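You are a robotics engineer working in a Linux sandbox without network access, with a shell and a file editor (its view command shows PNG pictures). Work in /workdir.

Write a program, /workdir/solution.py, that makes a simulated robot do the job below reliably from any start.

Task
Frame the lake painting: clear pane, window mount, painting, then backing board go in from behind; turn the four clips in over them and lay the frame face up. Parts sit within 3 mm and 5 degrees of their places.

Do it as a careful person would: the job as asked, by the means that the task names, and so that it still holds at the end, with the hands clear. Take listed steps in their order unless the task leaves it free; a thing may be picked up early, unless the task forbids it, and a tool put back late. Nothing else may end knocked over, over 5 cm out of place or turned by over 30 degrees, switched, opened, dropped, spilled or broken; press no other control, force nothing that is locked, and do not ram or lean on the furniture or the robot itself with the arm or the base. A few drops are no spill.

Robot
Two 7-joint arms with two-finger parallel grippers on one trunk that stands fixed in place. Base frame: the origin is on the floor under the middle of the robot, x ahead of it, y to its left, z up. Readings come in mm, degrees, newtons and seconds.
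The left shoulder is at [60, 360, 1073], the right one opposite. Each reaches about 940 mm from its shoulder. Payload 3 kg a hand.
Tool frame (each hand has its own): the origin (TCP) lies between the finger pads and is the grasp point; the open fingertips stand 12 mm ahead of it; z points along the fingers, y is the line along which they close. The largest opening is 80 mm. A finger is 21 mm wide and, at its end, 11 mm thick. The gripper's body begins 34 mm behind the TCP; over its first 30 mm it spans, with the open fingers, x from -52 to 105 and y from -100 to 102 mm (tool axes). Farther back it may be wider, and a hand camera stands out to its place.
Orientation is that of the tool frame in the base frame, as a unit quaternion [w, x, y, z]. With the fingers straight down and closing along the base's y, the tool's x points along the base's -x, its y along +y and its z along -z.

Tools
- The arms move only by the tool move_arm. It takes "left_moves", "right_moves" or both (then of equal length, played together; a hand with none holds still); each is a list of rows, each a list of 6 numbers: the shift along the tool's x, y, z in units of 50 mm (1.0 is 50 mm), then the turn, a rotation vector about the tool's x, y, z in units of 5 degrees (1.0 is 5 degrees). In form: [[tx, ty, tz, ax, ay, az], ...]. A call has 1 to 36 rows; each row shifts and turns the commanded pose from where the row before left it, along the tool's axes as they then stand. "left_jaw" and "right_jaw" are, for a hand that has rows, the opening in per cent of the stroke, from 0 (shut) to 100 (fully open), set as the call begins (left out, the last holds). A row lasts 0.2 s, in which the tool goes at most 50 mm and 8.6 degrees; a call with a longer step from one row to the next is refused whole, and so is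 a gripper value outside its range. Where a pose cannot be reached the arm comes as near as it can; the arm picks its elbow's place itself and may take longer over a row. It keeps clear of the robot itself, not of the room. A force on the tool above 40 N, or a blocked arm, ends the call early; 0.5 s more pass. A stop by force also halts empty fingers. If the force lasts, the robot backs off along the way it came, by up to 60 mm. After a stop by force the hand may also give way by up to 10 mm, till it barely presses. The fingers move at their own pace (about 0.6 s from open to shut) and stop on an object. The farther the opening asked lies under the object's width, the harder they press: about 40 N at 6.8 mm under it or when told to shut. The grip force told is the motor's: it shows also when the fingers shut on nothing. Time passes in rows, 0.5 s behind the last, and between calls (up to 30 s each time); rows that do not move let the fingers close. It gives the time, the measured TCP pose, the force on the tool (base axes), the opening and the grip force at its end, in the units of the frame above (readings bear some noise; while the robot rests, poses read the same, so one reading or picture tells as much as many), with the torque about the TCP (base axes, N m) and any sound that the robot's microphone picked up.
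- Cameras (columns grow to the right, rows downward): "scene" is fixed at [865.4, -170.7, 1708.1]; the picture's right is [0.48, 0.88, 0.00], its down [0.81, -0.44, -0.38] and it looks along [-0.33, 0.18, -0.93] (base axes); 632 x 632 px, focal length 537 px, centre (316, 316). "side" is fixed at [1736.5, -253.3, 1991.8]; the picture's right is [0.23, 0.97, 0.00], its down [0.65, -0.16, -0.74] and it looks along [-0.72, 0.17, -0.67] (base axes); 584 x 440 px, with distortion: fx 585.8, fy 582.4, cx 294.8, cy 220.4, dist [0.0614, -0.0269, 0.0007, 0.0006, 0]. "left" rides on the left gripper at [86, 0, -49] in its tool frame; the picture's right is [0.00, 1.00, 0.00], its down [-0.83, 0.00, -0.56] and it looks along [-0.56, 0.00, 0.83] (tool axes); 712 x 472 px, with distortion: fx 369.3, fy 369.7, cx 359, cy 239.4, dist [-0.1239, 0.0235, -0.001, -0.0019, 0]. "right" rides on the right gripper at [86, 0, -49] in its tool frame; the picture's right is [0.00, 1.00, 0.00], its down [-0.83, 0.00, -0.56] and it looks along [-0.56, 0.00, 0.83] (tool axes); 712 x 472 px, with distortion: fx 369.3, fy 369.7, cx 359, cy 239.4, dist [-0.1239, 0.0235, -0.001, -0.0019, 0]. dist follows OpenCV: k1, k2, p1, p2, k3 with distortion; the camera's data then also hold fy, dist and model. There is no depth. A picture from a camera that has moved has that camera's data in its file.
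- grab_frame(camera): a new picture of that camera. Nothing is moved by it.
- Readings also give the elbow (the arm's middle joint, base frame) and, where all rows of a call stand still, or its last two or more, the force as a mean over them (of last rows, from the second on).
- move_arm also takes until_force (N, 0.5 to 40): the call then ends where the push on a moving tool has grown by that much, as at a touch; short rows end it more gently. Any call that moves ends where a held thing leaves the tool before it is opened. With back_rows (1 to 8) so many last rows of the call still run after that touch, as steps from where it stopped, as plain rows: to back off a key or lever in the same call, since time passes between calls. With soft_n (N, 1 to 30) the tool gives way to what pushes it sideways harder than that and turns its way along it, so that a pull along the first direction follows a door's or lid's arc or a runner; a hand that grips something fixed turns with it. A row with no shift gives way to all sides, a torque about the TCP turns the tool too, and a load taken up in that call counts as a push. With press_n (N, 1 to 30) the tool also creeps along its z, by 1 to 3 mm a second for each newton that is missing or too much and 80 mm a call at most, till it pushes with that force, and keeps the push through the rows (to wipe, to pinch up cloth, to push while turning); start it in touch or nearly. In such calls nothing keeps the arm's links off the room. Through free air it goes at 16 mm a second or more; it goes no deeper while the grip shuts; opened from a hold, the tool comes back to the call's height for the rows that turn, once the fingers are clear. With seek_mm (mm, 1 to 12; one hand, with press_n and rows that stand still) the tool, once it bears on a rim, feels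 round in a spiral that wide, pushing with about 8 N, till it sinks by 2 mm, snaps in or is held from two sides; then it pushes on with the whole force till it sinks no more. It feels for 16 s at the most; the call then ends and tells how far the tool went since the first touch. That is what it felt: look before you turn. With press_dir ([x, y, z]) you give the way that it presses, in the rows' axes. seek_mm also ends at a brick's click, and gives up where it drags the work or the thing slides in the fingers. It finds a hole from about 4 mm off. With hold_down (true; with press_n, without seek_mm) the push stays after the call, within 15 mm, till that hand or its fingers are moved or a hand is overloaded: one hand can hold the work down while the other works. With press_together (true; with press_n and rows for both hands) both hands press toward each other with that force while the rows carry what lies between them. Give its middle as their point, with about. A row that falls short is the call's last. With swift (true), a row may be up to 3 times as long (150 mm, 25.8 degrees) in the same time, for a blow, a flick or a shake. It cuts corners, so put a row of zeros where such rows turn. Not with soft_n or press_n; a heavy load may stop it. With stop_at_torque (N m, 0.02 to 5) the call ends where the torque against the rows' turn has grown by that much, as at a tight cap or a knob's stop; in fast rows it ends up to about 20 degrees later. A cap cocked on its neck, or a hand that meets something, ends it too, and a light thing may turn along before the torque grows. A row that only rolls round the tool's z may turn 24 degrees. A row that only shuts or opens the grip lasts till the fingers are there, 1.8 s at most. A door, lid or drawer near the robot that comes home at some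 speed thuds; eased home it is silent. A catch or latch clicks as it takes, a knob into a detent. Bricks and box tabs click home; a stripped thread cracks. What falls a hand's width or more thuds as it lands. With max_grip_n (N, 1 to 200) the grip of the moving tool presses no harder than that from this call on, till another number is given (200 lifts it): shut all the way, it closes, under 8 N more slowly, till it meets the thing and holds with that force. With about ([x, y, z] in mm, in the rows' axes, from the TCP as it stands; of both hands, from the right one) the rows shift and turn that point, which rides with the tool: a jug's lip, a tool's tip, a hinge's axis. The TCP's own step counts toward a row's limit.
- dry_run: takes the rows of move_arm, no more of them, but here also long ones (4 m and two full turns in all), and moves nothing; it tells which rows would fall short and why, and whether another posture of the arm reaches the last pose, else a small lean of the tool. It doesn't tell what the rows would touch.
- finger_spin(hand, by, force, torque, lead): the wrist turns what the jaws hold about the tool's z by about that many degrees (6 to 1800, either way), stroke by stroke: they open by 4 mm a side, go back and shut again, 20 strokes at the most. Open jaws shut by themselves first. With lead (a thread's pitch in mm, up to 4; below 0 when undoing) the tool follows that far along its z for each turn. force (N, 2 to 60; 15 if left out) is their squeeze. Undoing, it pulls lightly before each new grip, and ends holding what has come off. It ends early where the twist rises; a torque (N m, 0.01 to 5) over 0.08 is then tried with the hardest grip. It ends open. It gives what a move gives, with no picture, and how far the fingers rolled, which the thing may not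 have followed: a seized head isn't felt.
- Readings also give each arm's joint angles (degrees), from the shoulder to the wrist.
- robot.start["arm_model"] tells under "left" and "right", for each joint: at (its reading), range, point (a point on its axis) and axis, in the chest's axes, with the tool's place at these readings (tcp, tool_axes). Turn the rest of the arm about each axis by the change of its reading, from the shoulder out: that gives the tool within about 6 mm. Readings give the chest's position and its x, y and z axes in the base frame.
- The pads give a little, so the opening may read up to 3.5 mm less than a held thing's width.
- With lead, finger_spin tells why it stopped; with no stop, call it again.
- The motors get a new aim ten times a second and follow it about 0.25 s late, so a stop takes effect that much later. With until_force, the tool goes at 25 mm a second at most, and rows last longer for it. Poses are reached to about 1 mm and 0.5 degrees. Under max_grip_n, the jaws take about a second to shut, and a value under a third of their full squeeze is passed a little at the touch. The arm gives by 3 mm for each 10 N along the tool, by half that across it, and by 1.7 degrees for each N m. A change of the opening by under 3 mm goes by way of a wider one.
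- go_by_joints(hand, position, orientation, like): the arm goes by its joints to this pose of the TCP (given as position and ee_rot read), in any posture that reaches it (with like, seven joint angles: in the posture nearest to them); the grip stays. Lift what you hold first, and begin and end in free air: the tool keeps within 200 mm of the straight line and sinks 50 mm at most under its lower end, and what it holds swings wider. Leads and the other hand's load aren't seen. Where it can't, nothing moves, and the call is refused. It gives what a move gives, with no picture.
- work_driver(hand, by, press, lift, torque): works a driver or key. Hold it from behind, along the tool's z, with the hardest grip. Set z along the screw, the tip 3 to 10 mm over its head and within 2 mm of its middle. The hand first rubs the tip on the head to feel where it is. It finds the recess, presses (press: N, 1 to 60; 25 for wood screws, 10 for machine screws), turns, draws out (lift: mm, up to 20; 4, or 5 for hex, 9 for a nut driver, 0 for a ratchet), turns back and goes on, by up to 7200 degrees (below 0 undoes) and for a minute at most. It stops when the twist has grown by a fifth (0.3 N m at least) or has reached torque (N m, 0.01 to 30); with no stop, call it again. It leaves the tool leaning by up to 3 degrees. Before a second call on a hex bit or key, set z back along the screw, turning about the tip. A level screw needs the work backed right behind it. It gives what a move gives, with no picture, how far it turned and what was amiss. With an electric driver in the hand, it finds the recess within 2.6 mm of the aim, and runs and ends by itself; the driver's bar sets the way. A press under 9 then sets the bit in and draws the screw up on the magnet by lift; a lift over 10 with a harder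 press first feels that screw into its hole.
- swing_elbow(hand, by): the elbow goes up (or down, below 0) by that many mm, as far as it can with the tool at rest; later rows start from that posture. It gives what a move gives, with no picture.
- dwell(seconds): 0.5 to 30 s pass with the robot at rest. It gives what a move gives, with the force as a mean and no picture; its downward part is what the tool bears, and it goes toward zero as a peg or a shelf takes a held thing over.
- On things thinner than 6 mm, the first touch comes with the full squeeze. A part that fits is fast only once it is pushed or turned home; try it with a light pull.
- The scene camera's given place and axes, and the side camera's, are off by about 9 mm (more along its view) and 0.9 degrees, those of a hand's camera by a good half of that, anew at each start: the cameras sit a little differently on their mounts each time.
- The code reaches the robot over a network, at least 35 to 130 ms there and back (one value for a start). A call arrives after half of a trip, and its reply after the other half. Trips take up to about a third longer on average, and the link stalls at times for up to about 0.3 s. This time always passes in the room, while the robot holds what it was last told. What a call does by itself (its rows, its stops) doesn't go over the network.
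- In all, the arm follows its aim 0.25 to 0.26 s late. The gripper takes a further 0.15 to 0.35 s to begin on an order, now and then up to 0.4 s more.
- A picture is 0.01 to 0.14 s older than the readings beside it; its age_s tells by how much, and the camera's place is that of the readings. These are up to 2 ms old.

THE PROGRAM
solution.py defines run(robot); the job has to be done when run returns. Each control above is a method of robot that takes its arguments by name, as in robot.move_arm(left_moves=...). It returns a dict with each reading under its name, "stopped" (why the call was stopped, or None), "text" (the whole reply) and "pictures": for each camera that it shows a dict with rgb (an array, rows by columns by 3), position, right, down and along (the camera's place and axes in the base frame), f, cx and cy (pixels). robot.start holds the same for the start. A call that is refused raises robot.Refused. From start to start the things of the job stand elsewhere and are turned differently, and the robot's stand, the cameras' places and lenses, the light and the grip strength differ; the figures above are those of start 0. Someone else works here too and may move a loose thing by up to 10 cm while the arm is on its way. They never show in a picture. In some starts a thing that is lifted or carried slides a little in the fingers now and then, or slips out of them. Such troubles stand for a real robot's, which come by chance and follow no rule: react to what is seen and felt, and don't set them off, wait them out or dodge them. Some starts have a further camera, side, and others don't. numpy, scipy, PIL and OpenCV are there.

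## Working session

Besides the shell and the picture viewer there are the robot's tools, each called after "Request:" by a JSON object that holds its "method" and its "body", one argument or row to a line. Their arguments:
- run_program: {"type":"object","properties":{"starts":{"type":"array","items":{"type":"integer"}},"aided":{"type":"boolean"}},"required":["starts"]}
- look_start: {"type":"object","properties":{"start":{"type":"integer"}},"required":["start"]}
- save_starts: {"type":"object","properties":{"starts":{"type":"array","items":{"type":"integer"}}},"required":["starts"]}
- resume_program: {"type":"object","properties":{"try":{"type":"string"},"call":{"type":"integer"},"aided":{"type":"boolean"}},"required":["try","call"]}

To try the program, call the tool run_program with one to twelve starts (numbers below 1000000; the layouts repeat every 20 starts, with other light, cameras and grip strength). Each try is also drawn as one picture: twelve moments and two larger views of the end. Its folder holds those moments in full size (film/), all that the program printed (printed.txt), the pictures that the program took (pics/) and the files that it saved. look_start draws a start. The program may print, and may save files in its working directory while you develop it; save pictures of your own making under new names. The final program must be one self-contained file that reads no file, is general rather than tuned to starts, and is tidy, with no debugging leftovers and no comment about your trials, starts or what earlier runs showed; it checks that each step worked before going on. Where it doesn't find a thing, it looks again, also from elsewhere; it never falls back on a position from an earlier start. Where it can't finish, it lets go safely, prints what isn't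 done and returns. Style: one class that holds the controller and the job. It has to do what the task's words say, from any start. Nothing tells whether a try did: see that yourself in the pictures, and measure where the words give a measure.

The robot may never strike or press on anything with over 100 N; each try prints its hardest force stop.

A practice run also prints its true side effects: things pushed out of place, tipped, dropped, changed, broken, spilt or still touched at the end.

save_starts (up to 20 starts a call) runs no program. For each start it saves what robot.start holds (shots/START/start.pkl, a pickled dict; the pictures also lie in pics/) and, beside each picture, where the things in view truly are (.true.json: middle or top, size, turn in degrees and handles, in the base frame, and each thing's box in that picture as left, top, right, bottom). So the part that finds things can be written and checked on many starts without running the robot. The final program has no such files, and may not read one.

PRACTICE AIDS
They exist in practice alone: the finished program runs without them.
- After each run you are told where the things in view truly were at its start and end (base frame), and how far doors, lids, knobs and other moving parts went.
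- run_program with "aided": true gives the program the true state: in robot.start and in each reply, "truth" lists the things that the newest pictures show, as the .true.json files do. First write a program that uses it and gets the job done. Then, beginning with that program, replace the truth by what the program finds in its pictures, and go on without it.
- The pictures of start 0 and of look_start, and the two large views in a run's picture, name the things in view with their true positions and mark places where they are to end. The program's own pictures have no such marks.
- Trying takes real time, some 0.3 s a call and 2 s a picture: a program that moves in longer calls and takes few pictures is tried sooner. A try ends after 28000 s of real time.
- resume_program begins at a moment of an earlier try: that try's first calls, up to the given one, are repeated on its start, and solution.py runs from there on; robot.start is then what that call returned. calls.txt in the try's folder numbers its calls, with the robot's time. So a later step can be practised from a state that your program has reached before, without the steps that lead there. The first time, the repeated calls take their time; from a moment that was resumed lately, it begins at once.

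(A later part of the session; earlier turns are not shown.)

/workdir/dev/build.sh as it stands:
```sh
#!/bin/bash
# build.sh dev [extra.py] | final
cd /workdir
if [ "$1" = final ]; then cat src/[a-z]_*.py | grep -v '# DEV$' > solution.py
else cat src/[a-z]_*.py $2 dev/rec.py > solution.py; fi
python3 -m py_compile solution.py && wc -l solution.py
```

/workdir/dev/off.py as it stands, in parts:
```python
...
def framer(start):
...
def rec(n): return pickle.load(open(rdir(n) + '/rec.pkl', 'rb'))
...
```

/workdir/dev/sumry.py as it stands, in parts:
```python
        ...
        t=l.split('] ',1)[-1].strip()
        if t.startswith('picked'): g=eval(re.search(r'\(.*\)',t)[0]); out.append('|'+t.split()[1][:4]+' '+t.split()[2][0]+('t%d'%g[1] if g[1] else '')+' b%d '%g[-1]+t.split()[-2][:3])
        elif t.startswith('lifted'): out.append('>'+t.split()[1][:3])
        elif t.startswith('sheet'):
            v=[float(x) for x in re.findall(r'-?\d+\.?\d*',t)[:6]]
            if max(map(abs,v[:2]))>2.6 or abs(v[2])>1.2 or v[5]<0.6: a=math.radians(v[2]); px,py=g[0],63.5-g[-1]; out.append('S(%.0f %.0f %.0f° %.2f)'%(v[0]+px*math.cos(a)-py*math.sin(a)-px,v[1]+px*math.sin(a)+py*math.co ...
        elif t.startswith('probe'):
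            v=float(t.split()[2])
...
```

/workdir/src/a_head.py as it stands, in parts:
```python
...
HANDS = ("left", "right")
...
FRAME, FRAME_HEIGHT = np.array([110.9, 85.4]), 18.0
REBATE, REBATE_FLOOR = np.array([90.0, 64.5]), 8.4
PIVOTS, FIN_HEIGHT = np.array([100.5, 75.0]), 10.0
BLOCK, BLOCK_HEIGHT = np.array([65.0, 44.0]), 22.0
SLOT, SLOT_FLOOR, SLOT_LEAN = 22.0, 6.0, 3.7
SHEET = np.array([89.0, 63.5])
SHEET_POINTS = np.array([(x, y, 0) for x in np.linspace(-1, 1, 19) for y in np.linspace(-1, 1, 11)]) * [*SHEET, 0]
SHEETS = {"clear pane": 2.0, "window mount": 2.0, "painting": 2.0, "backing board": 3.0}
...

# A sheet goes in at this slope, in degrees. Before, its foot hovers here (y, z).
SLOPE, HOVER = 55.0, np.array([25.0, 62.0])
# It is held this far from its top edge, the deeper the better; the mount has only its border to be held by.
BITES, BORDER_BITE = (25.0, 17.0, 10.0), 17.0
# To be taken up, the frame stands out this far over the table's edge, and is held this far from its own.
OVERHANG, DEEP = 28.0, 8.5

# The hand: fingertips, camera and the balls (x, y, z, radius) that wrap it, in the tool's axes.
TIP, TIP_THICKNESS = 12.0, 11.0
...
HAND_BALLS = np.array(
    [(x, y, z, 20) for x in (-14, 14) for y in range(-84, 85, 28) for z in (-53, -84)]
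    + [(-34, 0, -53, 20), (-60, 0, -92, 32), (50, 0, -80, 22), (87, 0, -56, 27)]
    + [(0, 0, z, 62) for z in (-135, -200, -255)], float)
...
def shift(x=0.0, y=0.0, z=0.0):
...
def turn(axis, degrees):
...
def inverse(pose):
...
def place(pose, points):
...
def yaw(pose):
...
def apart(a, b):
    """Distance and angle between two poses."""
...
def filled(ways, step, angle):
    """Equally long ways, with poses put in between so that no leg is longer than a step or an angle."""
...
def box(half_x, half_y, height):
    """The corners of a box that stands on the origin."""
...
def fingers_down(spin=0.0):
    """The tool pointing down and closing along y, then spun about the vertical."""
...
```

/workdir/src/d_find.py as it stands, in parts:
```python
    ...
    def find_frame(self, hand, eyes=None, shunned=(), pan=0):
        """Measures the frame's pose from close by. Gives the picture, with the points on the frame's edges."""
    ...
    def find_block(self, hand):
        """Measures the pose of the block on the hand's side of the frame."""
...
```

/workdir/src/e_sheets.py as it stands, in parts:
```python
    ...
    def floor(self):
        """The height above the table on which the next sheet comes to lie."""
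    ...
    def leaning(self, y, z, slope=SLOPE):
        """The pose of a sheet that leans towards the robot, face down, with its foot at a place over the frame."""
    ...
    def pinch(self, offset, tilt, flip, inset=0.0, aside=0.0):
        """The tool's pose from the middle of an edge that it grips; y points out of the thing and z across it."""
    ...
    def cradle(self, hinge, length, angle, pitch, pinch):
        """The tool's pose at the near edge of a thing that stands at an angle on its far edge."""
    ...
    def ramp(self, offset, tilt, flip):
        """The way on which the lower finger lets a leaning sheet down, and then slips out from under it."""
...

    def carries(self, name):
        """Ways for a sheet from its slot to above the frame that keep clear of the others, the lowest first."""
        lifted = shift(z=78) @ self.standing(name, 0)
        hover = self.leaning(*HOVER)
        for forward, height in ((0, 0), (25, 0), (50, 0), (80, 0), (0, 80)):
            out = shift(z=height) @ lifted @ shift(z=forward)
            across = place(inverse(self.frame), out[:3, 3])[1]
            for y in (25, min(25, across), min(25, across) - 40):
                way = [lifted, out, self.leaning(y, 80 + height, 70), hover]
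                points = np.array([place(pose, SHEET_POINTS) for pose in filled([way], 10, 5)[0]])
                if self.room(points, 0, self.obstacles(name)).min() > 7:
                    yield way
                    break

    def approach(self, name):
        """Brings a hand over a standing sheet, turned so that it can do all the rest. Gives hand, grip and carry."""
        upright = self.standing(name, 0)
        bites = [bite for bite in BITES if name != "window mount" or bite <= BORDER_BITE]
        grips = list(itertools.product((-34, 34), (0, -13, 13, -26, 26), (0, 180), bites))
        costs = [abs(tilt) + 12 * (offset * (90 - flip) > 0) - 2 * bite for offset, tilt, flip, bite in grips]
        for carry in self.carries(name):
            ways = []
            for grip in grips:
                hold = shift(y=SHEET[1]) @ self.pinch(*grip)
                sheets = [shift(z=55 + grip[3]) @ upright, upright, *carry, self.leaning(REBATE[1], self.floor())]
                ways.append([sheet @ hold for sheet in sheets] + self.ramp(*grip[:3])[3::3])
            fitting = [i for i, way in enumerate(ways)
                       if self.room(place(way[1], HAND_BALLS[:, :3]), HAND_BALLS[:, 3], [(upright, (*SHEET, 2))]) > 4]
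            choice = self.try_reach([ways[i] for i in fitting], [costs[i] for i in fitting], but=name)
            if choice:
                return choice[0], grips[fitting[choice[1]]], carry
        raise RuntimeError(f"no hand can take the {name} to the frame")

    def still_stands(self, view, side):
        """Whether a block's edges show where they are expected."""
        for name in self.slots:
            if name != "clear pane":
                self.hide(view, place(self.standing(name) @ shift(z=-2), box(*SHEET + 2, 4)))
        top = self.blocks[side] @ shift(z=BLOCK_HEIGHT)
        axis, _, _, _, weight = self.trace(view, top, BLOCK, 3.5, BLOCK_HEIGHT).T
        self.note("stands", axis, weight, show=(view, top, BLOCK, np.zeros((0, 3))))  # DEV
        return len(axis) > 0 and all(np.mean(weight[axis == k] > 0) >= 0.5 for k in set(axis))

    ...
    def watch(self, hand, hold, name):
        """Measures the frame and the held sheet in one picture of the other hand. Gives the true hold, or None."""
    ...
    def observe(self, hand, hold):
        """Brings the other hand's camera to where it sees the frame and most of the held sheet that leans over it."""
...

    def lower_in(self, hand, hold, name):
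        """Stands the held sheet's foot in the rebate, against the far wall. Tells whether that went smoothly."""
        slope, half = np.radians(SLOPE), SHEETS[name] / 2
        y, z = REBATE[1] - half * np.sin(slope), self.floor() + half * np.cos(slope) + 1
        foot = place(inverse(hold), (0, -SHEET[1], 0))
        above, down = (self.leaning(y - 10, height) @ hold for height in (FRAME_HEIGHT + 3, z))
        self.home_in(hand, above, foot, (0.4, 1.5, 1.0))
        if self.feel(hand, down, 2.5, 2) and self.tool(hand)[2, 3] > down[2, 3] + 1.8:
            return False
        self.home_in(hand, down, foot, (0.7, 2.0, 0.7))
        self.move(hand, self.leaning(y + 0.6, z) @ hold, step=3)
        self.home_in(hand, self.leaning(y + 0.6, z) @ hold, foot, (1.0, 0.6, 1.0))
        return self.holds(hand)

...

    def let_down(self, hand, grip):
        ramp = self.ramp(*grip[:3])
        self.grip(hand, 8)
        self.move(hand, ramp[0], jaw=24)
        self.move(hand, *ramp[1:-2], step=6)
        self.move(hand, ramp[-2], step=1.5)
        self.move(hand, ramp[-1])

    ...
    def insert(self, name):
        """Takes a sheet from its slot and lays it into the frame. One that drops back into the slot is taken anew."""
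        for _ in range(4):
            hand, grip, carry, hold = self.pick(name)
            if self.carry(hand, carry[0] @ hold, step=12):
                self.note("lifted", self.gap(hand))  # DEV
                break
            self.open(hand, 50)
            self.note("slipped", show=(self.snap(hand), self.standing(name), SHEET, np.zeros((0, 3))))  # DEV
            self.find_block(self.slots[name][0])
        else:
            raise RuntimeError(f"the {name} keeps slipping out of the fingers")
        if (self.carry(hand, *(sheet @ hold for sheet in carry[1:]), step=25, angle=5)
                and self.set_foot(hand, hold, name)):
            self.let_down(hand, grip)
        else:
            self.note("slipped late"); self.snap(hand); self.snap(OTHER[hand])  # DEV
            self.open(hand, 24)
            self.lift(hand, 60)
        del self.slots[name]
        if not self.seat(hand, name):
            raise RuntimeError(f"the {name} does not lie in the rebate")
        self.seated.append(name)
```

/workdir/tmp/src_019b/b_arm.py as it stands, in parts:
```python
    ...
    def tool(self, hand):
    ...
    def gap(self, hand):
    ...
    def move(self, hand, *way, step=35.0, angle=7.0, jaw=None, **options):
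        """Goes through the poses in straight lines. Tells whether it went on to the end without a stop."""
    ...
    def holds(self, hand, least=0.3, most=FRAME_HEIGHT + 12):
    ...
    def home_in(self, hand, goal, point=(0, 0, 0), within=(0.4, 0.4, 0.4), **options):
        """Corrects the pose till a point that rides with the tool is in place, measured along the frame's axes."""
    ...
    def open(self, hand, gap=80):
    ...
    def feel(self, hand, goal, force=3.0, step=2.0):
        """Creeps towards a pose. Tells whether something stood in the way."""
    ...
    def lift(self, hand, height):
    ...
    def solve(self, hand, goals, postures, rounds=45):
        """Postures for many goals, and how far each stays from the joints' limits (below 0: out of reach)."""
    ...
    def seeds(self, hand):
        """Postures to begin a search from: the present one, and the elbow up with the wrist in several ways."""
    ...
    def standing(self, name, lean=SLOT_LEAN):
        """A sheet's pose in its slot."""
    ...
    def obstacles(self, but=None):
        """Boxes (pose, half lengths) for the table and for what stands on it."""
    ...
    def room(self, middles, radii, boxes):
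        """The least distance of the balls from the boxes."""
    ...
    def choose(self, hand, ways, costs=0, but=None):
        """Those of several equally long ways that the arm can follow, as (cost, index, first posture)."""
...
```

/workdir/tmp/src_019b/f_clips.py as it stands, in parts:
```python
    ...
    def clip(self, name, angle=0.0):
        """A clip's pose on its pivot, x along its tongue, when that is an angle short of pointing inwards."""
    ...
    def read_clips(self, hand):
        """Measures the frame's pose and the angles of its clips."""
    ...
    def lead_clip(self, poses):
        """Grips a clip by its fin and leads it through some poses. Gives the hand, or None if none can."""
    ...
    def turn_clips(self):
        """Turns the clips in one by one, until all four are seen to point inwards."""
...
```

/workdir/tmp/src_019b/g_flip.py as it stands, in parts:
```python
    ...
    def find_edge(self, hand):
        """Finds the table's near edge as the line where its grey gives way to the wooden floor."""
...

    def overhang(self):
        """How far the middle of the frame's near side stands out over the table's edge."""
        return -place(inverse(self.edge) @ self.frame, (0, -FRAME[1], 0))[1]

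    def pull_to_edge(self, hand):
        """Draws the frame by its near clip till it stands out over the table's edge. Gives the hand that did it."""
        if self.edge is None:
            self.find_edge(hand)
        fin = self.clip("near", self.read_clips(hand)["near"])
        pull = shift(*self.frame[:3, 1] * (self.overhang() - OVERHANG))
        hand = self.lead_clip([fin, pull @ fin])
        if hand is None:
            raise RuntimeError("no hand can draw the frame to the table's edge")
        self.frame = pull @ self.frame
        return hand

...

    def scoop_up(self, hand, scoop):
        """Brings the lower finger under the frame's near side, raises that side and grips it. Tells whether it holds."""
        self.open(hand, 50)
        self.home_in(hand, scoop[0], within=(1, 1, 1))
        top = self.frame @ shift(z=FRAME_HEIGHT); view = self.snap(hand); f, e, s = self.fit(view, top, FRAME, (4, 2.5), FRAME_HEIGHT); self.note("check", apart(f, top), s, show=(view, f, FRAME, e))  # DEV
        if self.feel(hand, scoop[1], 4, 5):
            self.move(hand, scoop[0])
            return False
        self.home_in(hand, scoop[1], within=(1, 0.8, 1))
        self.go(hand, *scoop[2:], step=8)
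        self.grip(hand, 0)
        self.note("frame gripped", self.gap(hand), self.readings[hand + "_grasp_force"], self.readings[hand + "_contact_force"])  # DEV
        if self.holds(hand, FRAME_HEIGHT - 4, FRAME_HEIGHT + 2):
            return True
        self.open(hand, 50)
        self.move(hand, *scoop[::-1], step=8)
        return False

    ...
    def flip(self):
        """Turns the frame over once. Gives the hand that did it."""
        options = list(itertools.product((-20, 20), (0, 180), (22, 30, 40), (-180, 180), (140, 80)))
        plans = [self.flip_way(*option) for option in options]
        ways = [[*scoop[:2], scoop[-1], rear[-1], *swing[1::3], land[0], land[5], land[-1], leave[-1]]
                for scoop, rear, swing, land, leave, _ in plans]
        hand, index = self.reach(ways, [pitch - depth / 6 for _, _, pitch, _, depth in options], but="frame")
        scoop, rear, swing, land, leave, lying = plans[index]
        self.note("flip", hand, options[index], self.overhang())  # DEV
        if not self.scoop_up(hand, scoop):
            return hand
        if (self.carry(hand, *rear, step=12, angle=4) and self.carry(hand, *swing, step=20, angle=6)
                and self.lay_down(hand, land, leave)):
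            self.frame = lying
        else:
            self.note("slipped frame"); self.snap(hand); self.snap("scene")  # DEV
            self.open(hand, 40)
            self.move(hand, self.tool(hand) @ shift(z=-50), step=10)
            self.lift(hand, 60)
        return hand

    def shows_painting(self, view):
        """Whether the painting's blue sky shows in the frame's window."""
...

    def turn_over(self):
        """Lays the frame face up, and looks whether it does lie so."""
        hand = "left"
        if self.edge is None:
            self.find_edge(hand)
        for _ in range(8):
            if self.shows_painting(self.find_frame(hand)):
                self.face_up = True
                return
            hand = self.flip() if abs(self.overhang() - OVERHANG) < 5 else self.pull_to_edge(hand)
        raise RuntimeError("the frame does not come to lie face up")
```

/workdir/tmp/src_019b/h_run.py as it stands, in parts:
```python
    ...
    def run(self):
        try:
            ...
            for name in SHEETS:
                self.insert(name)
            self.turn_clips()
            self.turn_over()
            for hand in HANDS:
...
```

```bash
cd /workdir && rm -rf tmp/src_020 && cp -r src tmp/src_020 && python3 - <<'EOF'
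import re
def sub(f, a, b, n=1):
    s=open(f).read(); assert s.count(a)>=1, (f,a); open(f,'w').write(s.replace(a,b,n))
sub('src/a_head.py','''# A sheet goes in at this slope, in degrees. Before, its foot hovers here (y, z).
SLOPE, HOVER = 55.0, np.array([25.0, 62.0])
# It is held this far from its top edge, the deeper the better; the mount has only its border to be held by.
BITES, BORDER_BITE = (25.0, 17.0, 10.0), 17.0
# To be taken up, the frame stands out this far over the table's edge, and is held this far from its own.
OVERHANG, DEEP = 28.0, 8.5
''','''# A sheet is carried with its foot just above the clips, to this place over the frame (y, z), and goes in at a slope.
HOVER, SLOPE = np.array([30.0, FRAME_HEIGHT + FIN_HEIGHT + 5]), 55.0
# It is held this far from its top edge, the deeper the better; the mount has only its border to be held by.
BITES, BORDER_BITE = (25.0, 17.0, 10.0, 5.0), 17.0
# To be taken up, the frame stands out this far over the table's edge. It is held this far from its own edge,
# and turned round this far above the table.
OVERHANG, DEEP, SKIM = 28.0, 8.5, 9.0
''')
s=open('src/e_sheets.py').read()
a=s.index('    def carries('); b=s.index('    def still_stands(')
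s=s[:a]+'''    def carries(self, name):
        """Ways for an upright sheet from its slot to above the frame that keep clear of the others, the shortest first."""
        lifted = shift(z=HOVER[1] - SLOT_FLOOR) @ self.standing(name, 0)
        arrived = self.leaning(*HOVER, 90)
        towards, askew = place(inverse(lifted), arrived[:3, 3])[0], yaw(arrived) - yaw(lifted)
        vias = [lifted @ shift(along * towards, 0, forward) @ turn("y", share * ((askew + 180) % 360 - 180))
                for along in (0, 0.25, 0.5, 0.75) for forward in (0, 25, 50) for share in (0, 0.5, 1)]
        ways = [[lifted, via, via, arrived] for via in vias]
        ways.append([lifted, *(shift(z=2 * SHEET[1]) @ pose for pose in (lifted, arrived)), arrived])
        corners = np.array([[place(pose, box(*SHEET, 0)) for pose in way] for way in ways])
        for index in np.argsort(np.linalg.norm(np.diff(corners, axis=1), axis=-1).sum((1, 2))):
            points = np.array([place(pose, SHEET_POINTS) for pose in filled([ways[index]], 8, 4)[0]])
            if self.room(points, 0, self.obstacles(name)).min() > 4:
                yield [*ways[index], self.leaning(*HOVER, (90 + SLOPE) / 2), self.leaning(*HOVER)]

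    def approach(self, name):
        """Brings a hand over a standing sheet, turned so that it can do all the rest. Gives hand, grip and carry."""
        upright = self.standing(name, 0)
        bites = [bite for bite in BITES if name != "window mount" or bite <= BORDER_BITE]
        grips = [grip for grip in itertools.product((-34, 34), (0, -13, 13, -26, 26), (0, 180), bites)
                 if self.room(place(shift(y=SHEET[1]) @ self.pinch(*grip), HAND_BALLS[:, :3]), HAND_BALLS[:, 3],
                              [(np.eye(4), (*SHEET, 2))]) > 2.5]
        costs = [abs(tilt) + 12 * (offset * (90 - flip) > 0) - 3 * bite for offset, tilt, flip, bite in grips]
        for carry in itertools.islice(self.carries(name), 6):
            ways = []
            for grip in grips:
                hold = shift(y=SHEET[1]) @ self.pinch(*grip)
                sheets = [shift(z=45 + grip[3]) @ upright, upright, *carry, self.leaning(REBATE[1], self.floor())]
                ways.append([sheet @ hold for sheet in sheets] + self.ramp(*grip[:3])[3::3])
            choice = self.try_reach(ways, costs, but=name)
            if choice:
                return choice[0], grips[choice[1]], carry
        raise RuntimeError(f"no hand can take the {name} to the frame")

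'''+s[b:]
a=s.index('    def lower_in('); b=s.index('    def let_down(')
s=s[:a]+'''    def convey(self, hand, way):
        """Carries a sheet low over the table; where its foot catches, it goes on higher. Tells whether it is still held."""
        poses = filled([way], 20, 5)[0]
        for _ in range(3):
            if self.move(hand, *poses, step=5, angle=3, until_force=1.2) or not self.holds(hand):
                break
            reached = np.argmin([sum(apart(self.tool(hand), pose)) for pose in poses])
            self.note("caught", reached, len(poses), self.gap(hand))  # DEV
            poses = shift(z=HOVER[1]) @ poses[reached:]
            if not self.carry(hand, shift(z=HOVER[1]) @ self.tool(hand), step=10):
                return False
        return self.holds(hand)

    def lower_in(self, hand, hold, name):
        """Stands the held sheet's foot in the rebate, against the far wall. Tells whether that went smoothly."""
        slope, half = np.radians(SLOPE), SHEETS[name] / 2
        y, z = REBATE[1] - half * np.sin(slope), self.floor() + half * np.cos(slope)
        foot = place(inverse(hold), (0, -SHEET[1], 0))
        above, down = (self.leaning(y - 10, height) @ hold for height in (FRAME_HEIGHT + 4, z))
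        self.home_in(hand, above, foot, (0.4, 1.5, 1.0))
        felt = self.feel(hand, shift(z=-5) @ down, 2, 1.5)
        early = place(self.tool(hand), foot)[2] - place(down, foot)[2]
        self.note("floor", felt, early, self.readings[hand + "_contact_force"])  # DEV
        if not felt or early > 3.2:
            return False
        free, home = (self.leaning(y + onward, z + early + 1.3) @ hold for onward in (-10, 1.2))
        self.move(hand, free, home, step=3)
        self.home_in(hand, home, foot, (1.0, 0.6, 1.0))
        self.note("wall", place(inverse(self.frame) @ self.tool(hand), foot) - (0, y, z + early), np.array(self.readings[hand + "_contact_force"]) @ self.frame[:3, :3])  # DEV
        return self.holds(hand)

    def set_foot(self, hand, hold, name):
        """Aims the held sheet by the other hand's pictures and stands it in the rebate. Tells whether it is still held."""
        observed = None
        for _ in range(6):
            if observed is None or apart(observed, self.frame)[0] > 30:
                self.observe(hand, hold)
                observed = self.frame
            seen = self.watch(hand, hold, name)
            hold = hold if seen is None else seen
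            if seen is not None and apart(observed, self.frame)[0] <= 30:
                way = [self.leaning(REBATE[1] - 11, height) @ hold for height in (HOVER[1], FRAME_HEIGHT + 7)]
                if not self.carry(hand, *way, step=10):
                    return False
                seen = self.watch(hand, hold, name)
                if seen is not None and self.lower_in(hand, seen, name):
                    return True
                self.lift(hand, 10)
            if not self.carry(hand, self.leaning(*HOVER + self.random.uniform((-8, 0), 8)) @ hold, step=10):
                return False
        raise RuntimeError(f"the {name} does not go into the rebate")

'''+s[b:]
s=s.replace('''        if (self.carry(hand, *(sheet @ hold for sheet in carry[1:]), step=25, angle=5)
                and self.set_foot(hand, hold, name)):''','''        if self.convey(hand, [sheet @ hold for sheet in carry]) and self.set_foot(hand, hold, name):''')
open('src/e_sheets.py','w').write(s)
EOF
cat > tmp/t13.py <<'EOF'
exec(open('dev/off.py').read())
VERBOSE=False
L=pickle.load(open('tmp/layouts.pkl','rb'))
for n in (map(int,sys.argv[1:]) if sys.argv[1:] else sorted(L)):
    l=L[n]; F=framer(pickle.load(open(l['run']+'/rec.pkl','rb'))['start'])
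    F.frame,F.blocks,F.slots,F.sorted,F.table=l['frame'],l['blocks'],dict(l['slots']),True,760
    def park():
        for h in HANDS:
            x,y,_=F.arms[h]['points'][0]; spot=shift(x,y,1130)@turn('z',22*np.sign(y))@shift(430)@fingers_down(0)
            F.readings[h+'_joint angles']=F.solve(h,spot[None],F.seeds(h)[0])[0][0]
    park(); out='%2d'%n
    def try_reach(ways,costs=0,hands=HANDS,but=None):
        F.tries+=1; c=[(*c,h) for h in hands for c in F.choose(h,ways,costs,but)[:1]]
        if c: c=min(c,key=lambda c:c[0]); return c[3],c[1]
    F.try_reach=try_reach
    for name in SHEETS:
        F.tries=0; t=time.time()
        try:
            h,g,c=F.approach(name); P=np.array([place(inverse(F.frame),p[:3,3]) for p in c[:4]])
            out+=' | %s %s try%d len %.0f ymin %.0f z%.0f %.0fs'%(h[0],','.join('%d'%x for x in g),F.tries,np.linalg.norm(np.diff(P,axis=0),axis=1).sum(),P[:,1].min(),P[:,2].max()-63.5,time.time()-t)
        except RuntimeError as e: out+=' | FAIL %d'%F.tries
        del F.slots[name]; F.seated.append(name)
    print(out,flush=True)
EOF
nproc; for i in 0 5 10 15; do python3 tmp/t13.py $i $((i+1)) $((i+2)) $((i+3)) $((i+4)) > tmp/o13_$i.txt 2>&1 & done; wait; cat tmp/o13_{0,5,10,15}.txt
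```

```text
2
 0 | l 34,0,180,25 try1 len 253 ymin -16 z33 4s | r 34,0,180,17 try1 len 259 ymin -37 z33 3s | l 34,0,180,25 try1 len 248 ymin 28 z33 3s | r -34,0,0,25 try1 len 228 ymin 11 z33 2s
 1 | l -34,13,0,17 try1 len 303 ymin -64 z33 3s | FAIL 1 | l -34,13,180,25 try1 len 256 ymin -13 z33 2s | r 34,-13,0,25 try1 len 235 ymin -16 z33 3s
 2 | l 34,0,180,25 try1 len 261 ymin 30 z33 4s | r 34,0,180,17 try1 len 212 ymin 9 z33 3s | l 34,0,180,25 try1 len 269 ymin 30 z33 4s | r 34,0,180,25 try1 len 237 ymin 30 z33 4s
 3 | l 34,0,180,25 try1 len 224 ymin 15 z33 4s | r 34,0,180,17 try1 len 269 ymin -42 z33 4s | l 34,0,180,25 try1 len 225 ymin 30 z33 4s | r 34,0,180,25 try1 len 244 ymin 2 z33 4s
 4 | l 34,0,180,25 try1 len 266 ymin -16 z33 4s | r -34,0,0,17 try1 len 262 ymin -55 z33 3s | l 34,0,180,25 try1 len 264 ymin 28 z33 5s | r -34,26,180,17 try1 len 246 ymin -12 z33 2s
 5 | r -34,0,0,25 try1 len 580 ymin -110 z160 4s | r 34,0,180,17 try1 len 309 ymin -77 z33 4s | r -34,0,0,25 try1 len 290 ymin -72 z33 3s | r 34,0,180,25 try1 len 253 ymin -25 z33 3s
 6 | l 34,0,180,25 try1 len 259 ymin 3 z33 3s | r 34,0,180,17 try1 len 353 ymin -93 z33 3s | l 34,0,180,25 try1 len 221 ymin 30 z33 3s | r 34,0,180,25 try1 len 275 ymin 7 z33 3s
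 7 | l 34,0,180,25 try1 len 260 ymin 27 z33 3s | r 34,0,180,17 try1 len 358 ymin -128 z33 5s | l 34,0,180,25 try1 len 250 ymin 30 z33 4s | r 34,0,180,25 try1 len 274 ymin -76 z33 5s
 8 | l 34,0,180,25 try1 len 287 ymin -24 z33 4s | r 34,0,180,17 try1 len 333 ymin -72 z33 4s | l 34,0,180,25 try1 len 272 ymin 30 z33 5s | r 34,0,180,25 try1 len 248 ymin 30 z33 4s
 9 | l 34,0,180,25 try1 len 219 ymin -9 z33 4s | r 34,0,180,17 try1 len 336 ymin -54 z33 2s | l 34,0,180,25 try1 len 240 ymin 27 z33 3s | r 34,0,180,25 try1 len 310 ymin 7 z33 2s
10 | l 34,0,180,25 try1 len 236 ymin 13 z33 4s | r 34,0,180,17 try1 len 381 ymin -124 z33 3s | l 34,0,180,25 try1 len 234 ymin 30 z33 3s | r 34,0,180,25 try1 len 300 ymin -65 z33 2s
11 | l 34,0,180,25 try1 len 243 ymin 30 z33 3s | r 34,0,180,17 try1 len 276 ymin -51 z33 3s | l 34,0,180,25 try1 len 249 ymin 30 z33 3s | r 34,0,180,25 try1 len 282 ymin -10 z33 3s
12 | l 34,0,180,25 try1 len 502 ymin 2 z160 5s | r -34,0,0,17 try1 len 243 ymin -22 z33 3s | l 34,0,180,25 try1 len 222 ymin 30 z33 4s | r -34,13,180,25 try1 len 239 ymin 22 z33 2s
13 | l 34,0,180,25 try1 len 244 ymin -28 z33 4s | r 34,0,180,17 try1 len 492 ymin 15 z160 4s | l 34,0,180,25 try1 len 250 ymin 14 z33 4s | r 34,0,180,25 try1 len 214 ymin 30 z33 3s
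14 | l 34,0,180,25 try1 len 248 ymin 23 z33 5s | r 34,0,180,17 try1 len 270 ymin -82 z33 4s | l 34,0,180,25 try1 len 235 ymin 30 z33 4s | r 34,0,180,25 try1 len 268 ymin -41 z33 3s
15 | l 34,0,180,25 try1 len 259 ymin -9 z33 3s | r 34,0,180,17 try1 len 232 ymin 28 z33 3s | l 34,0,180,25 try1 len 261 ymin 30 z33 3s | r 34,0,180,25 try1 len 253 ymin 30 z33 3s
16 | l 34,0,180,25 try1 len 233 ymin 11 z33 3s | r -34,0,0,17 try1 len 266 ymin 30 z33 3s | l 34,0,180,25 try1 len 247 ymin 30 z33 3s | r -34,0,0,25 try1 len 286 ymin 30 z33 4s
17 | l 34,0,180,25 try1 len 270 ymin -69 z33 4s | r 34,0,180,17 try1 len 272 ymin -43 z33 3s | l 34,0,180,25 try1 len 274 ymin -29 z33 5s | r -34,0,0,25 try1 len 227 ymin 30 z33 3s
18 | l 34,0,180,25 try1 len 303 ymin 30 z33 5s | r 34,0,180,17 try1 len 245 ymin -53 z33 3s | l 34,0,180,25 try1 len 314 ymin 30 z33 5s | r 34,0,180,25 try1 len 233 ymin -10 z33 4s
19 | l 34,0,180,25 try1 len 383 ymin -165 z33 5s | r 34,-13,180,17 try1 len 284 ymin -47 z33 3s | l 34,0,180,25 try1 len 266 ymin -85 z33 3s | r 34,0,180,25 try1 len 229 ymin 30 z33 1s
```

```bash
cd /workdir && python3 - <<'EOF'
s=open('src/e_sheets.py').read()
a=s.index('    def carries('); b=s.index('    def approach(')
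s=s[:a]+'''    def slalom(self, name):
        """Poses on a short way that takes an upright sheet round the others to the frame, or None."""
        start = inverse(self.frame) @ self.standing(name, 0)
        others = [(inverse(self.frame) @ self.standing(other, 0), (SHEET[0] + 6, SHEET[1], 12))
                  for other in self.slots if other != name]
        best = np.linspace((*start[:2, 3], yaw(start)), (0, HOVER[0], 0), 4)
        for spread in (70, 70, 40, 20, 10):
            ways = np.tile(best, (400, 1, 1))
            ways[1:, 1:3] += self.random.normal(0, spread, (399, 2, 3)) * (1, 1, 0.35)
            x, y, angle = np.linspace(ways[:, :-1], ways[:, 1:], 14, axis=2).reshape(400, -1, 3, 1).transpose(2, 0, 1, 3)
            along = np.linspace(-SHEET[0], SHEET[0], 13)
            feet = np.stack(np.broadcast_arrays(
                x + along * np.cos(np.radians(angle)), y + along * np.sin(np.radians(angle)), HOVER[1]), -1)
            lengths = np.linalg.norm(np.diff(feet, axis=1), axis=-1).sum(1).mean(1)
            intrusions = np.maximum(0, 10 - self.room(feet, 0, others)).sum(1) if others else 0 * lengths
            index = np.argmin(lengths + 300 * (intrusions > 0) + 5 * intrusions)
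            best = ways[index]
        if intrusions[index] > 0:
            return None
        return [self.frame @ shift(x, y, HOVER[1] + SHEET[1]) @ turn("xz", (90, angle)) for x, y, angle in best]

    def carries(self, name):
        """Ways for a sheet from its slot to above the frame: low ones round the others, and last one over them."""
        ends = shift(z=HOVER[1] - SLOT_FLOOR) @ self.standing(name, 0), self.leaning(*HOVER, 90)
        lean = [self.leaning(*HOVER, (90 + SLOPE) / 2), self.leaning(*HOVER)]
        for _ in range(4):
            way = self.slalom(name)
            if way:
                yield way + lean
        yield [ends[0], *(shift(z=2 * SHEET[1] - 15) @ pose for pose in ends), ends[1], *lean]

'''+s[b:]
s=s.replace("for carry in itertools.islice(self.carries(name), 6):","for carry in self.carries(name):")
open('src/e_sheets.py','w').write(s)
EOF
for i in 0 10; do python3 tmp/t13.py $(seq $i $((i+9))) > tmp/o13_$i.txt 2>&1 & done; wait; cat tmp/o13_{0,10}.txt | sed 's/34,0,180,//g; s/try1 //g; s/z33 //g'
```

```text
 0 | l 25 len 250 ymin -16 2s | r 17 len 239 ymin -33 1s | l 25 len 248 ymin 28 2s | r -34,0,0,25 len 228 ymin 11 1s
 1 | l -34,13,0,17 len 271 ymin -57 1s | r 34,-13,180,17 len 340 ymin -111 1s | l -34,13,180,25 len 256 ymin -13 1s | r 34,-13,0,25 len 235 ymin -16 1s
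 2 | l 25 len 261 ymin 30 3s | r 17 len 212 ymin 9 2s | l 25 len 269 ymin 30 2s | r 25 len 237 ymin 30 2s
 3 | l 25 len 224 ymin 15 2s | r 17 len 253 ymin -42 2s | l 25 len 225 ymin 30 2s | r 25 len 244 ymin 2 1s
 4 | l 25 len 265 ymin -16 2s | r -34,0,0,17 len 251 ymin -55 1s | l 25 len 264 ymin 28 2s | r -34,26,180,17 len 246 ymin -12 1s
 5 | r -34,0,0,25 len 378 ymin -148 2s | r 17 len 273 ymin -69 2s | r -34,0,0,25 len 290 ymin -72 2s | r 25 len 253 ymin -25 2s
 6 | l 25 len 248 ymin 15 2s | r 17 len 305 ymin -48 1s | l 25 len 221 ymin 30 2s | r 25 len 275 ymin 7 2s
 7 | l 25 len 257 ymin 30 3s | r 17 len 311 ymin -120 3s | l 25 len 250 ymin 30 3s | r 25 len 274 ymin -76 3s
 8 | l 25 len 281 ymin -12 3s | r 17 len 288 ymin -22 2s | l 25 len 272 ymin 30 2s | r 25 len 248 ymin 30 2s
 9 | l 25 len 219 ymin -9 2s | r 17 len 323 ymin -37 1s | l 25 len 240 ymin 27 2s | r 25 len 310 ymin 7 1s
10 | l 25 len 236 ymin 13 2s | r 17 len 335 ymin -109 1s | l 25 len 234 ymin 30 2s | r 25 len 300 ymin -65 1s
11 | l 25 len 243 ymin 30 2s | r 17 len 276 ymin -51 2s | l 25 len 249 ymin 30 2s | r 25 len 282 ymin -10 2s
12 | l 25 len 275 ymin -43 3s | r -34,0,0,17 len 241 ymin -22 2s | l 25 len 222 ymin 30 2s | r -34,13,180,25 len 239 ymin 22 1s
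13 | l 25 len 244 ymin -28 2s | r 17 len 267 ymin -28 1s | l 25 len 250 ymin 14 2s | r 25 len 214 ymin 30 1s
14 | l 25 len 245 ymin 28 2s | r 17 len 269 ymin -82 2s | l 25 len 235 ymin 30 2s | r 25 len 268 ymin -41 2s
15 | l 25 len 259 ymin -9 2s | r 17 len 232 ymin 28 2s | l 25 len 261 ymin 30 2s | r 25 len 253 ymin 30 1s
16 | l 25 len 233 ymin 11 3s | r -34,0,0,17 len 266 ymin 30 3s | l 25 len 247 ymin 30 2s | r -34,0,0,25 len 286 ymin 30 3s
17 | l 25 len 270 ymin -69 3s | r 17 len 246 ymin -9 3s | l 25 len 274 ymin -29 4s | r -34,0,0,25 len 227 ymin 30 2s
18 | l 25 len 303 ymin 30 3s | r 17 len 238 ymin -53 1s | l 25 len 314 ymin 30 2s | r 25 len 233 ymin -10 1s
19 | l 25 len 308 ymin -129 2s | r 34,-13,180,17 len 250 ymin -5 1s | l 25 len 266 ymin -85 2s | r 25 len 229 ymin 30 1s
```

```bash
cd /workdir && python3 - <<'EOF'
s=open('src/g_flip.py').read()
a=s.index('    def pull_to_edge('); b=s.index('    def scoop_up(')
s=s[:a]+'''    def off_berth(self):
        """The shift that makes the frame stand out over the table's edge, with room to turn between the blocks."""
        left, right = (place(inverse(self.edge) @ self.blocks[hand], box(*BLOCK, 0))[:, 0] for hand in HANDS)
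        along = place(inverse(self.edge), self.frame[:3, 3])[0]
        aside = np.clip(along, left.max() + FRAME[0] + 18, right.min() - FRAME[0] - 18) - along
        return self.frame[:3, 1] * (self.overhang() - OVERHANG) + self.edge[:3, 0] * aside

    def pull_to_edge(self, hand):
        """Draws the frame by its near clip to where it can be taken up. Gives the hand that did it."""
        fin = self.clip("near", self.read_clips(hand)["near"])
        if abs(yaw(inverse(self.edge) @ self.frame)) > 30:
            raise RuntimeError("the frame lies too askew to be drawn to the table's edge")
        pull = shift(*self.off_berth())
        hand = self.lead_clip([fin, pull @ fin])
        if hand is None:
            raise RuntimeError("no hand can draw the frame to the table's edge")
        self.frame = pull @ self.frame
        return hand

    def flip_way(self, offset, flip, pitch, spin, depth):
        """The legs of the way that scoops the frame up, spins it upright just over the table and lets it down face up.

        Beside them, the frame's pose when it lies again, under its middle.
        """
        length, half = 2 * FRAME[1], FRAME_HEIGHT / 2
        hinge = self.frame @ shift(y=FRAME[1])
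        scoop = [self.cradle(hinge, length, 0, pitch, self.pinch(offset, 0, flip, inset, 19)) for inset in (-45, DEEP)]
        scoop += [self.cradle(hinge, length, pitch * k, pitch, self.pinch(offset, 0, flip, DEEP, 25 + (half - 25) * k))
                  for k in np.linspace(0, 1, 6)]
        grip = self.pinch(offset, 0, flip, DEEP, half)
        rear = [self.cradle(hinge, length, angle, angle, grip) for angle in np.linspace(pitch, 62, 6)]

        inwards = self.overhang() + 24
        lying = self.frame @ shift(y=inwards)
        lying = lying @ turn("z", yaw(inverse(lying) @ self.edge))
        axis, toe = depth - 24 - FRAME[1], PIVOTS[1] + 8

        def on_toe(y, z, angle, pitch, across):
            foot = lying @ shift(0, y, z) @ turn("x", -angle) @ shift(z=FIN_HEIGHT) @ turn("x", angle)
            return self.cradle(foot, toe + FRAME[1], angle, pitch, self.pinch(-offset, 0, 180 - flip, DEEP, across / 2))

        swing = [shift(z=SKIM) @ rear[-1]]
        swing += [self.cradle(lying @ shift(0, y, SKIM), length, angle, angle, grip)
                  for y, angle in np.linspace((FRAME[1] - inwards, 62), (axis - half, 90), 4)[1:-1]]
        swing += [lying @ shift(y=axis) @ turn("z", spin * k) @ self.cradle(shift(0, -half, SKIM), length, 90, 90, grip)
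                  for k in np.linspace(0, 1, 13)]
        swing += [on_toe(y, SKIM, angle, angle, FRAME_HEIGHT)
                  for y, angle in np.linspace((axis - half - FIN_HEIGHT, 90), (toe, 58), 4)[1:]]

        slope = np.radians(pitch)
        lowest = (TIP + DEEP) * np.sin(slope) + TIP_THICKNESS * np.cos(slope) + 2.5 - FIN_HEIGHT
        land = []
        for angle in np.r_[np.linspace(58, pitch, 6), np.linspace(pitch, np.degrees(lowest / length), 7)[1:]]:
            skew = np.radians(max(0, pitch - angle))
            land.append(on_toe(toe, 0, angle, max(angle, pitch), FRAME_HEIGHT / np.cos(skew) + (TIP + DEEP) * np.tan(skew)))
        leave = [shift(*lying[:3, :3] @ step) @ land[-1] for step in ((0, 1, 3), (0, -22, 3), (0, -50, 50))]
        return scoop, rear, swing, land, leave, lying

'''+s[b:]
s=s.replace("*swing[1::3], land[0]","*swing[3:-3:3], land[0]")
a=s.index('    def turn_over(')
s=s[:a]+'''    def turn_over(self):
        """Lays the frame face up, and looks whether it does lie so."""
        hand = "left"
        for _ in range(8):
            if self.shows_painting(self.find_frame(hand)):
                self.face_up = True
                return
            hand = self.flip() if np.linalg.norm(self.off_berth()) < 6 else self.pull_to_edge(hand)
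        raise RuntimeError("the frame does not come to lie face up")

'''
s=s.replace('''    def overhang(self):''','''    def find_berth(self):
        """Looks where the empty blocks now stand, and where the table ends."""
        for hand in HANDS[::-1]:
            self.find_block(hand)
        self.find_edge("left")

    def overhang(self):''')
open('src/g_flip.py','w').write(s)
s=open('src/h_run.py').read()
s=s.replace("            self.turn_clips()\n","            self.find_berth()\n            self.turn_clips()\n")
open('src/h_run.py','w').write(s)
EOF
cat > tmp/t14.py <<'EOF'
exec(open('dev/off.py').read())
VERBOSE=False
L=pickle.load(open('tmp/layouts.pkl','rb')); L[4]['edge']=[0,-170,yaw(L[4]['frame'])+2]
for n in (map(int,sys.argv[1:]) if sys.argv[1:] else sorted(L)):
    l=L[n]; F=framer(pickle.load(open(l['run']+'/rec.pkl','rb'))['start'])
    F.frame,F.blocks,F.slots,F.sorted,F.table=l['frame'],l['blocks'],{},True,760
    F.edge=F.frame@shift(y=l['edge'][1])@turn('z',l['edge'][2]-yaw(F.frame))
    for h in HANDS:
        x,y,_=F.arms[h]['points'][0]; spot=shift(x,y,1130)@turn('z',22*np.sign(y))@shift(430)@fingers_down(0)
        F.readings[h+'_joint angles']=F.solve(h,spot[None],F.seeds(h)[0])[0][0]
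    p=F.off_berth(); out='%2d pull %s '%(n,(p@F.frame[:3,:3]).round()); F.frame=shift(*p)@F.frame
    options = list(itertools.product((-20, 20), (0, 180), (22, 30, 40), (-180, 180), (140, 80)))
    plans = [F.flip_way(*option) for option in options]
    ways = [[*scoop[:2], scoop[-1], rear[-1], *swing[3:-3:3], land[0], land[5], land[-1], leave[-1]] for scoop, rear, swing, land, leave, _ in plans]
    c=sorted([(*c,h) for h in HANDS for c in F.choose(h,ways,[pitch - depth / 6 for _, _, pitch, _, depth in options],'frame')],key=lambda c:c[0])
    if not c: print(out,'FAIL'); continue
    scoop,rear,swing,land,leave,lying=plans[c[0][1]]; hold=inverse(scoop[-1])@(F.frame@shift(y=FRAME[1])@turn('x',-options[c[0][1]][2])@shift(y=-FRAME[1]))
    W=filled([rear+swing+land[:6]],5,2)[0]; pts=np.vstack([box(*FRAME,18),[(0,83,28),(0,-83,28)]])
    Z=np.array([place(w@hold,pts)[:,2].min()-760 for w in W]); P=np.array([place(w@hold,box(*FRAME,18)) for w in W])
    print(out,len(c),c[0][3],options[c[0][1]],round(c[0][0]),'blockroom %.0f'%F.room(P,0,[(b,(*BLOCK,22)) for b in F.blocks.values()]).min(), Z[::8].round().astype(int) if n%10==0 else '')
EOF
for i in 0 10; do python3 tmp/t14.py $(seq $i $((i+9))) > tmp/o13_$i.txt 2>&1 & done; wait; cat tmp/o13_{0,10}.txt
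```

```text
 0 pull [ -0. -79.   0.]  72 left (-20, 180, 22, -180, 140) 22 blockroom 51 [0 0 0 0 9 8 9 9 9 9 9 9 9 9 9 9 9 9 8 8 0 0 0]
 1 pull [  -0. -136.    0.]  48 right (-20, 0, 40, -180, 140) 54 blockroom 54 
 2 pull [  0. -75.   0.]  70 left (-20, 180, 22, -180, 140) 23 blockroom 33 
 3 pull [ -0. -98.   0.]  48 left (-20, 180, 30, -180, 140) 30 blockroom 48 
 4 pull [   0. -113.    0.]  68 left (-20, 180, 22, -180, 140) 22 blockroom 61 
 5 pull [   0. -114.    0.]  58 left (20, 180, 22, -180, 140) 21 blockroom 71 
 6 pull [  0. -68.   0.]  68 left (-20, 180, 22, -180, 140) 22 blockroom 40 
 7 pull [   0. -103.    0.]  74 left (-20, 180, 22, -180, 140) 22 blockroom 74 
 8 pull [  0. -71.   0.]  60 left (20, 180, 22, -180, 140) 23 blockroom 70 
 9 pull [  0. -68.   0.]  68 left (-20, 180, 22, -180, 140) 23 blockroom 36 
10 pull [   0. -110.    0.]  70 left (-20, 180, 22, -180, 140) 23 blockroom 53 [0 0 0 0 9 8 9 9 9 9 9 9 9 9 9 9 9 9 8 8 0 0 0]
11 pull [  0. -60.   0.]  72 left (-20, 180, 22, -180, 140) 24 blockroom 66 
12 pull [  -0. -102.    0.]  70 left (-20, 180, 30, -180, 140) 31 blockroom 42 
13 pull [  0. -52.   0.]  62 left (-20, 180, 30, -180, 140) 29 blockroom 36 
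14 pull [ -0. -83.   0.]  76 left (-20, 180, 22, -180, 140) 22 blockroom 58 
15 pull [  0. -82.   0.]  68 left (-20, 180, 22, -180, 140) 21 blockroom 55 
16 pull [  0. -53.   0.]  31 right (20, 0, 22, 180, 140) 47 blockroom 54 
17 pull [   0. -106.    0.]  70 left (-20, 180, 22, -180, 140) 20 blockroom 56 
18 pull [ -0. -87.   0.]  28 left (-20, 180, 40, -180, 140) 37 blockroom 50 
19 pull [ -0. -77.   0.]  70 left (20, 180, 22, -180, 140) 21 blockroom 55 
```

```bash
cd /workdir && python3 - <<'EOF'
s=open('dev/sumry.py').read()
s=s.replace("        elif t.startswith('probe'):","""        elif t.startswith('floor'): out.append('f'+('' if 'True' in t else '!')+'%.1f'%float(t.split()[2]))
        elif t.startswith('caught'): out.append('CAUGHT%s/%s'%tuple(t.split()[1:3]))
        elif t.startswith(('nudge','TEST')): out.append(t[:40])
        elif t.startswith('probe'):""")
s=s.replace("out.append('|'+t.split()[1][:4]+' '+t.split()[2][0]+('t%d'%g[1] if g[1] else '')+' b%d '%g[-1]+t.split()[-2][:3])","out.append('|'+t.split('(')[0].split()[-1][0]+('t%d'%g[1] if g[1] else '')+'%d '%g[-1]+t.split()[-2][:3])")
s=s.replace("        elif t.startswith('lifted'): out.append('>'+t.split()[1][:3])\n","")
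s=s.replace("else t)","else t[:6]+t[t.index('('):t.index(')')+1].replace(' ',''))")
open('dev/sumry.py','w').write(s)
EOF
dev/build.sh dev
```

```text
1407 solution.py
```

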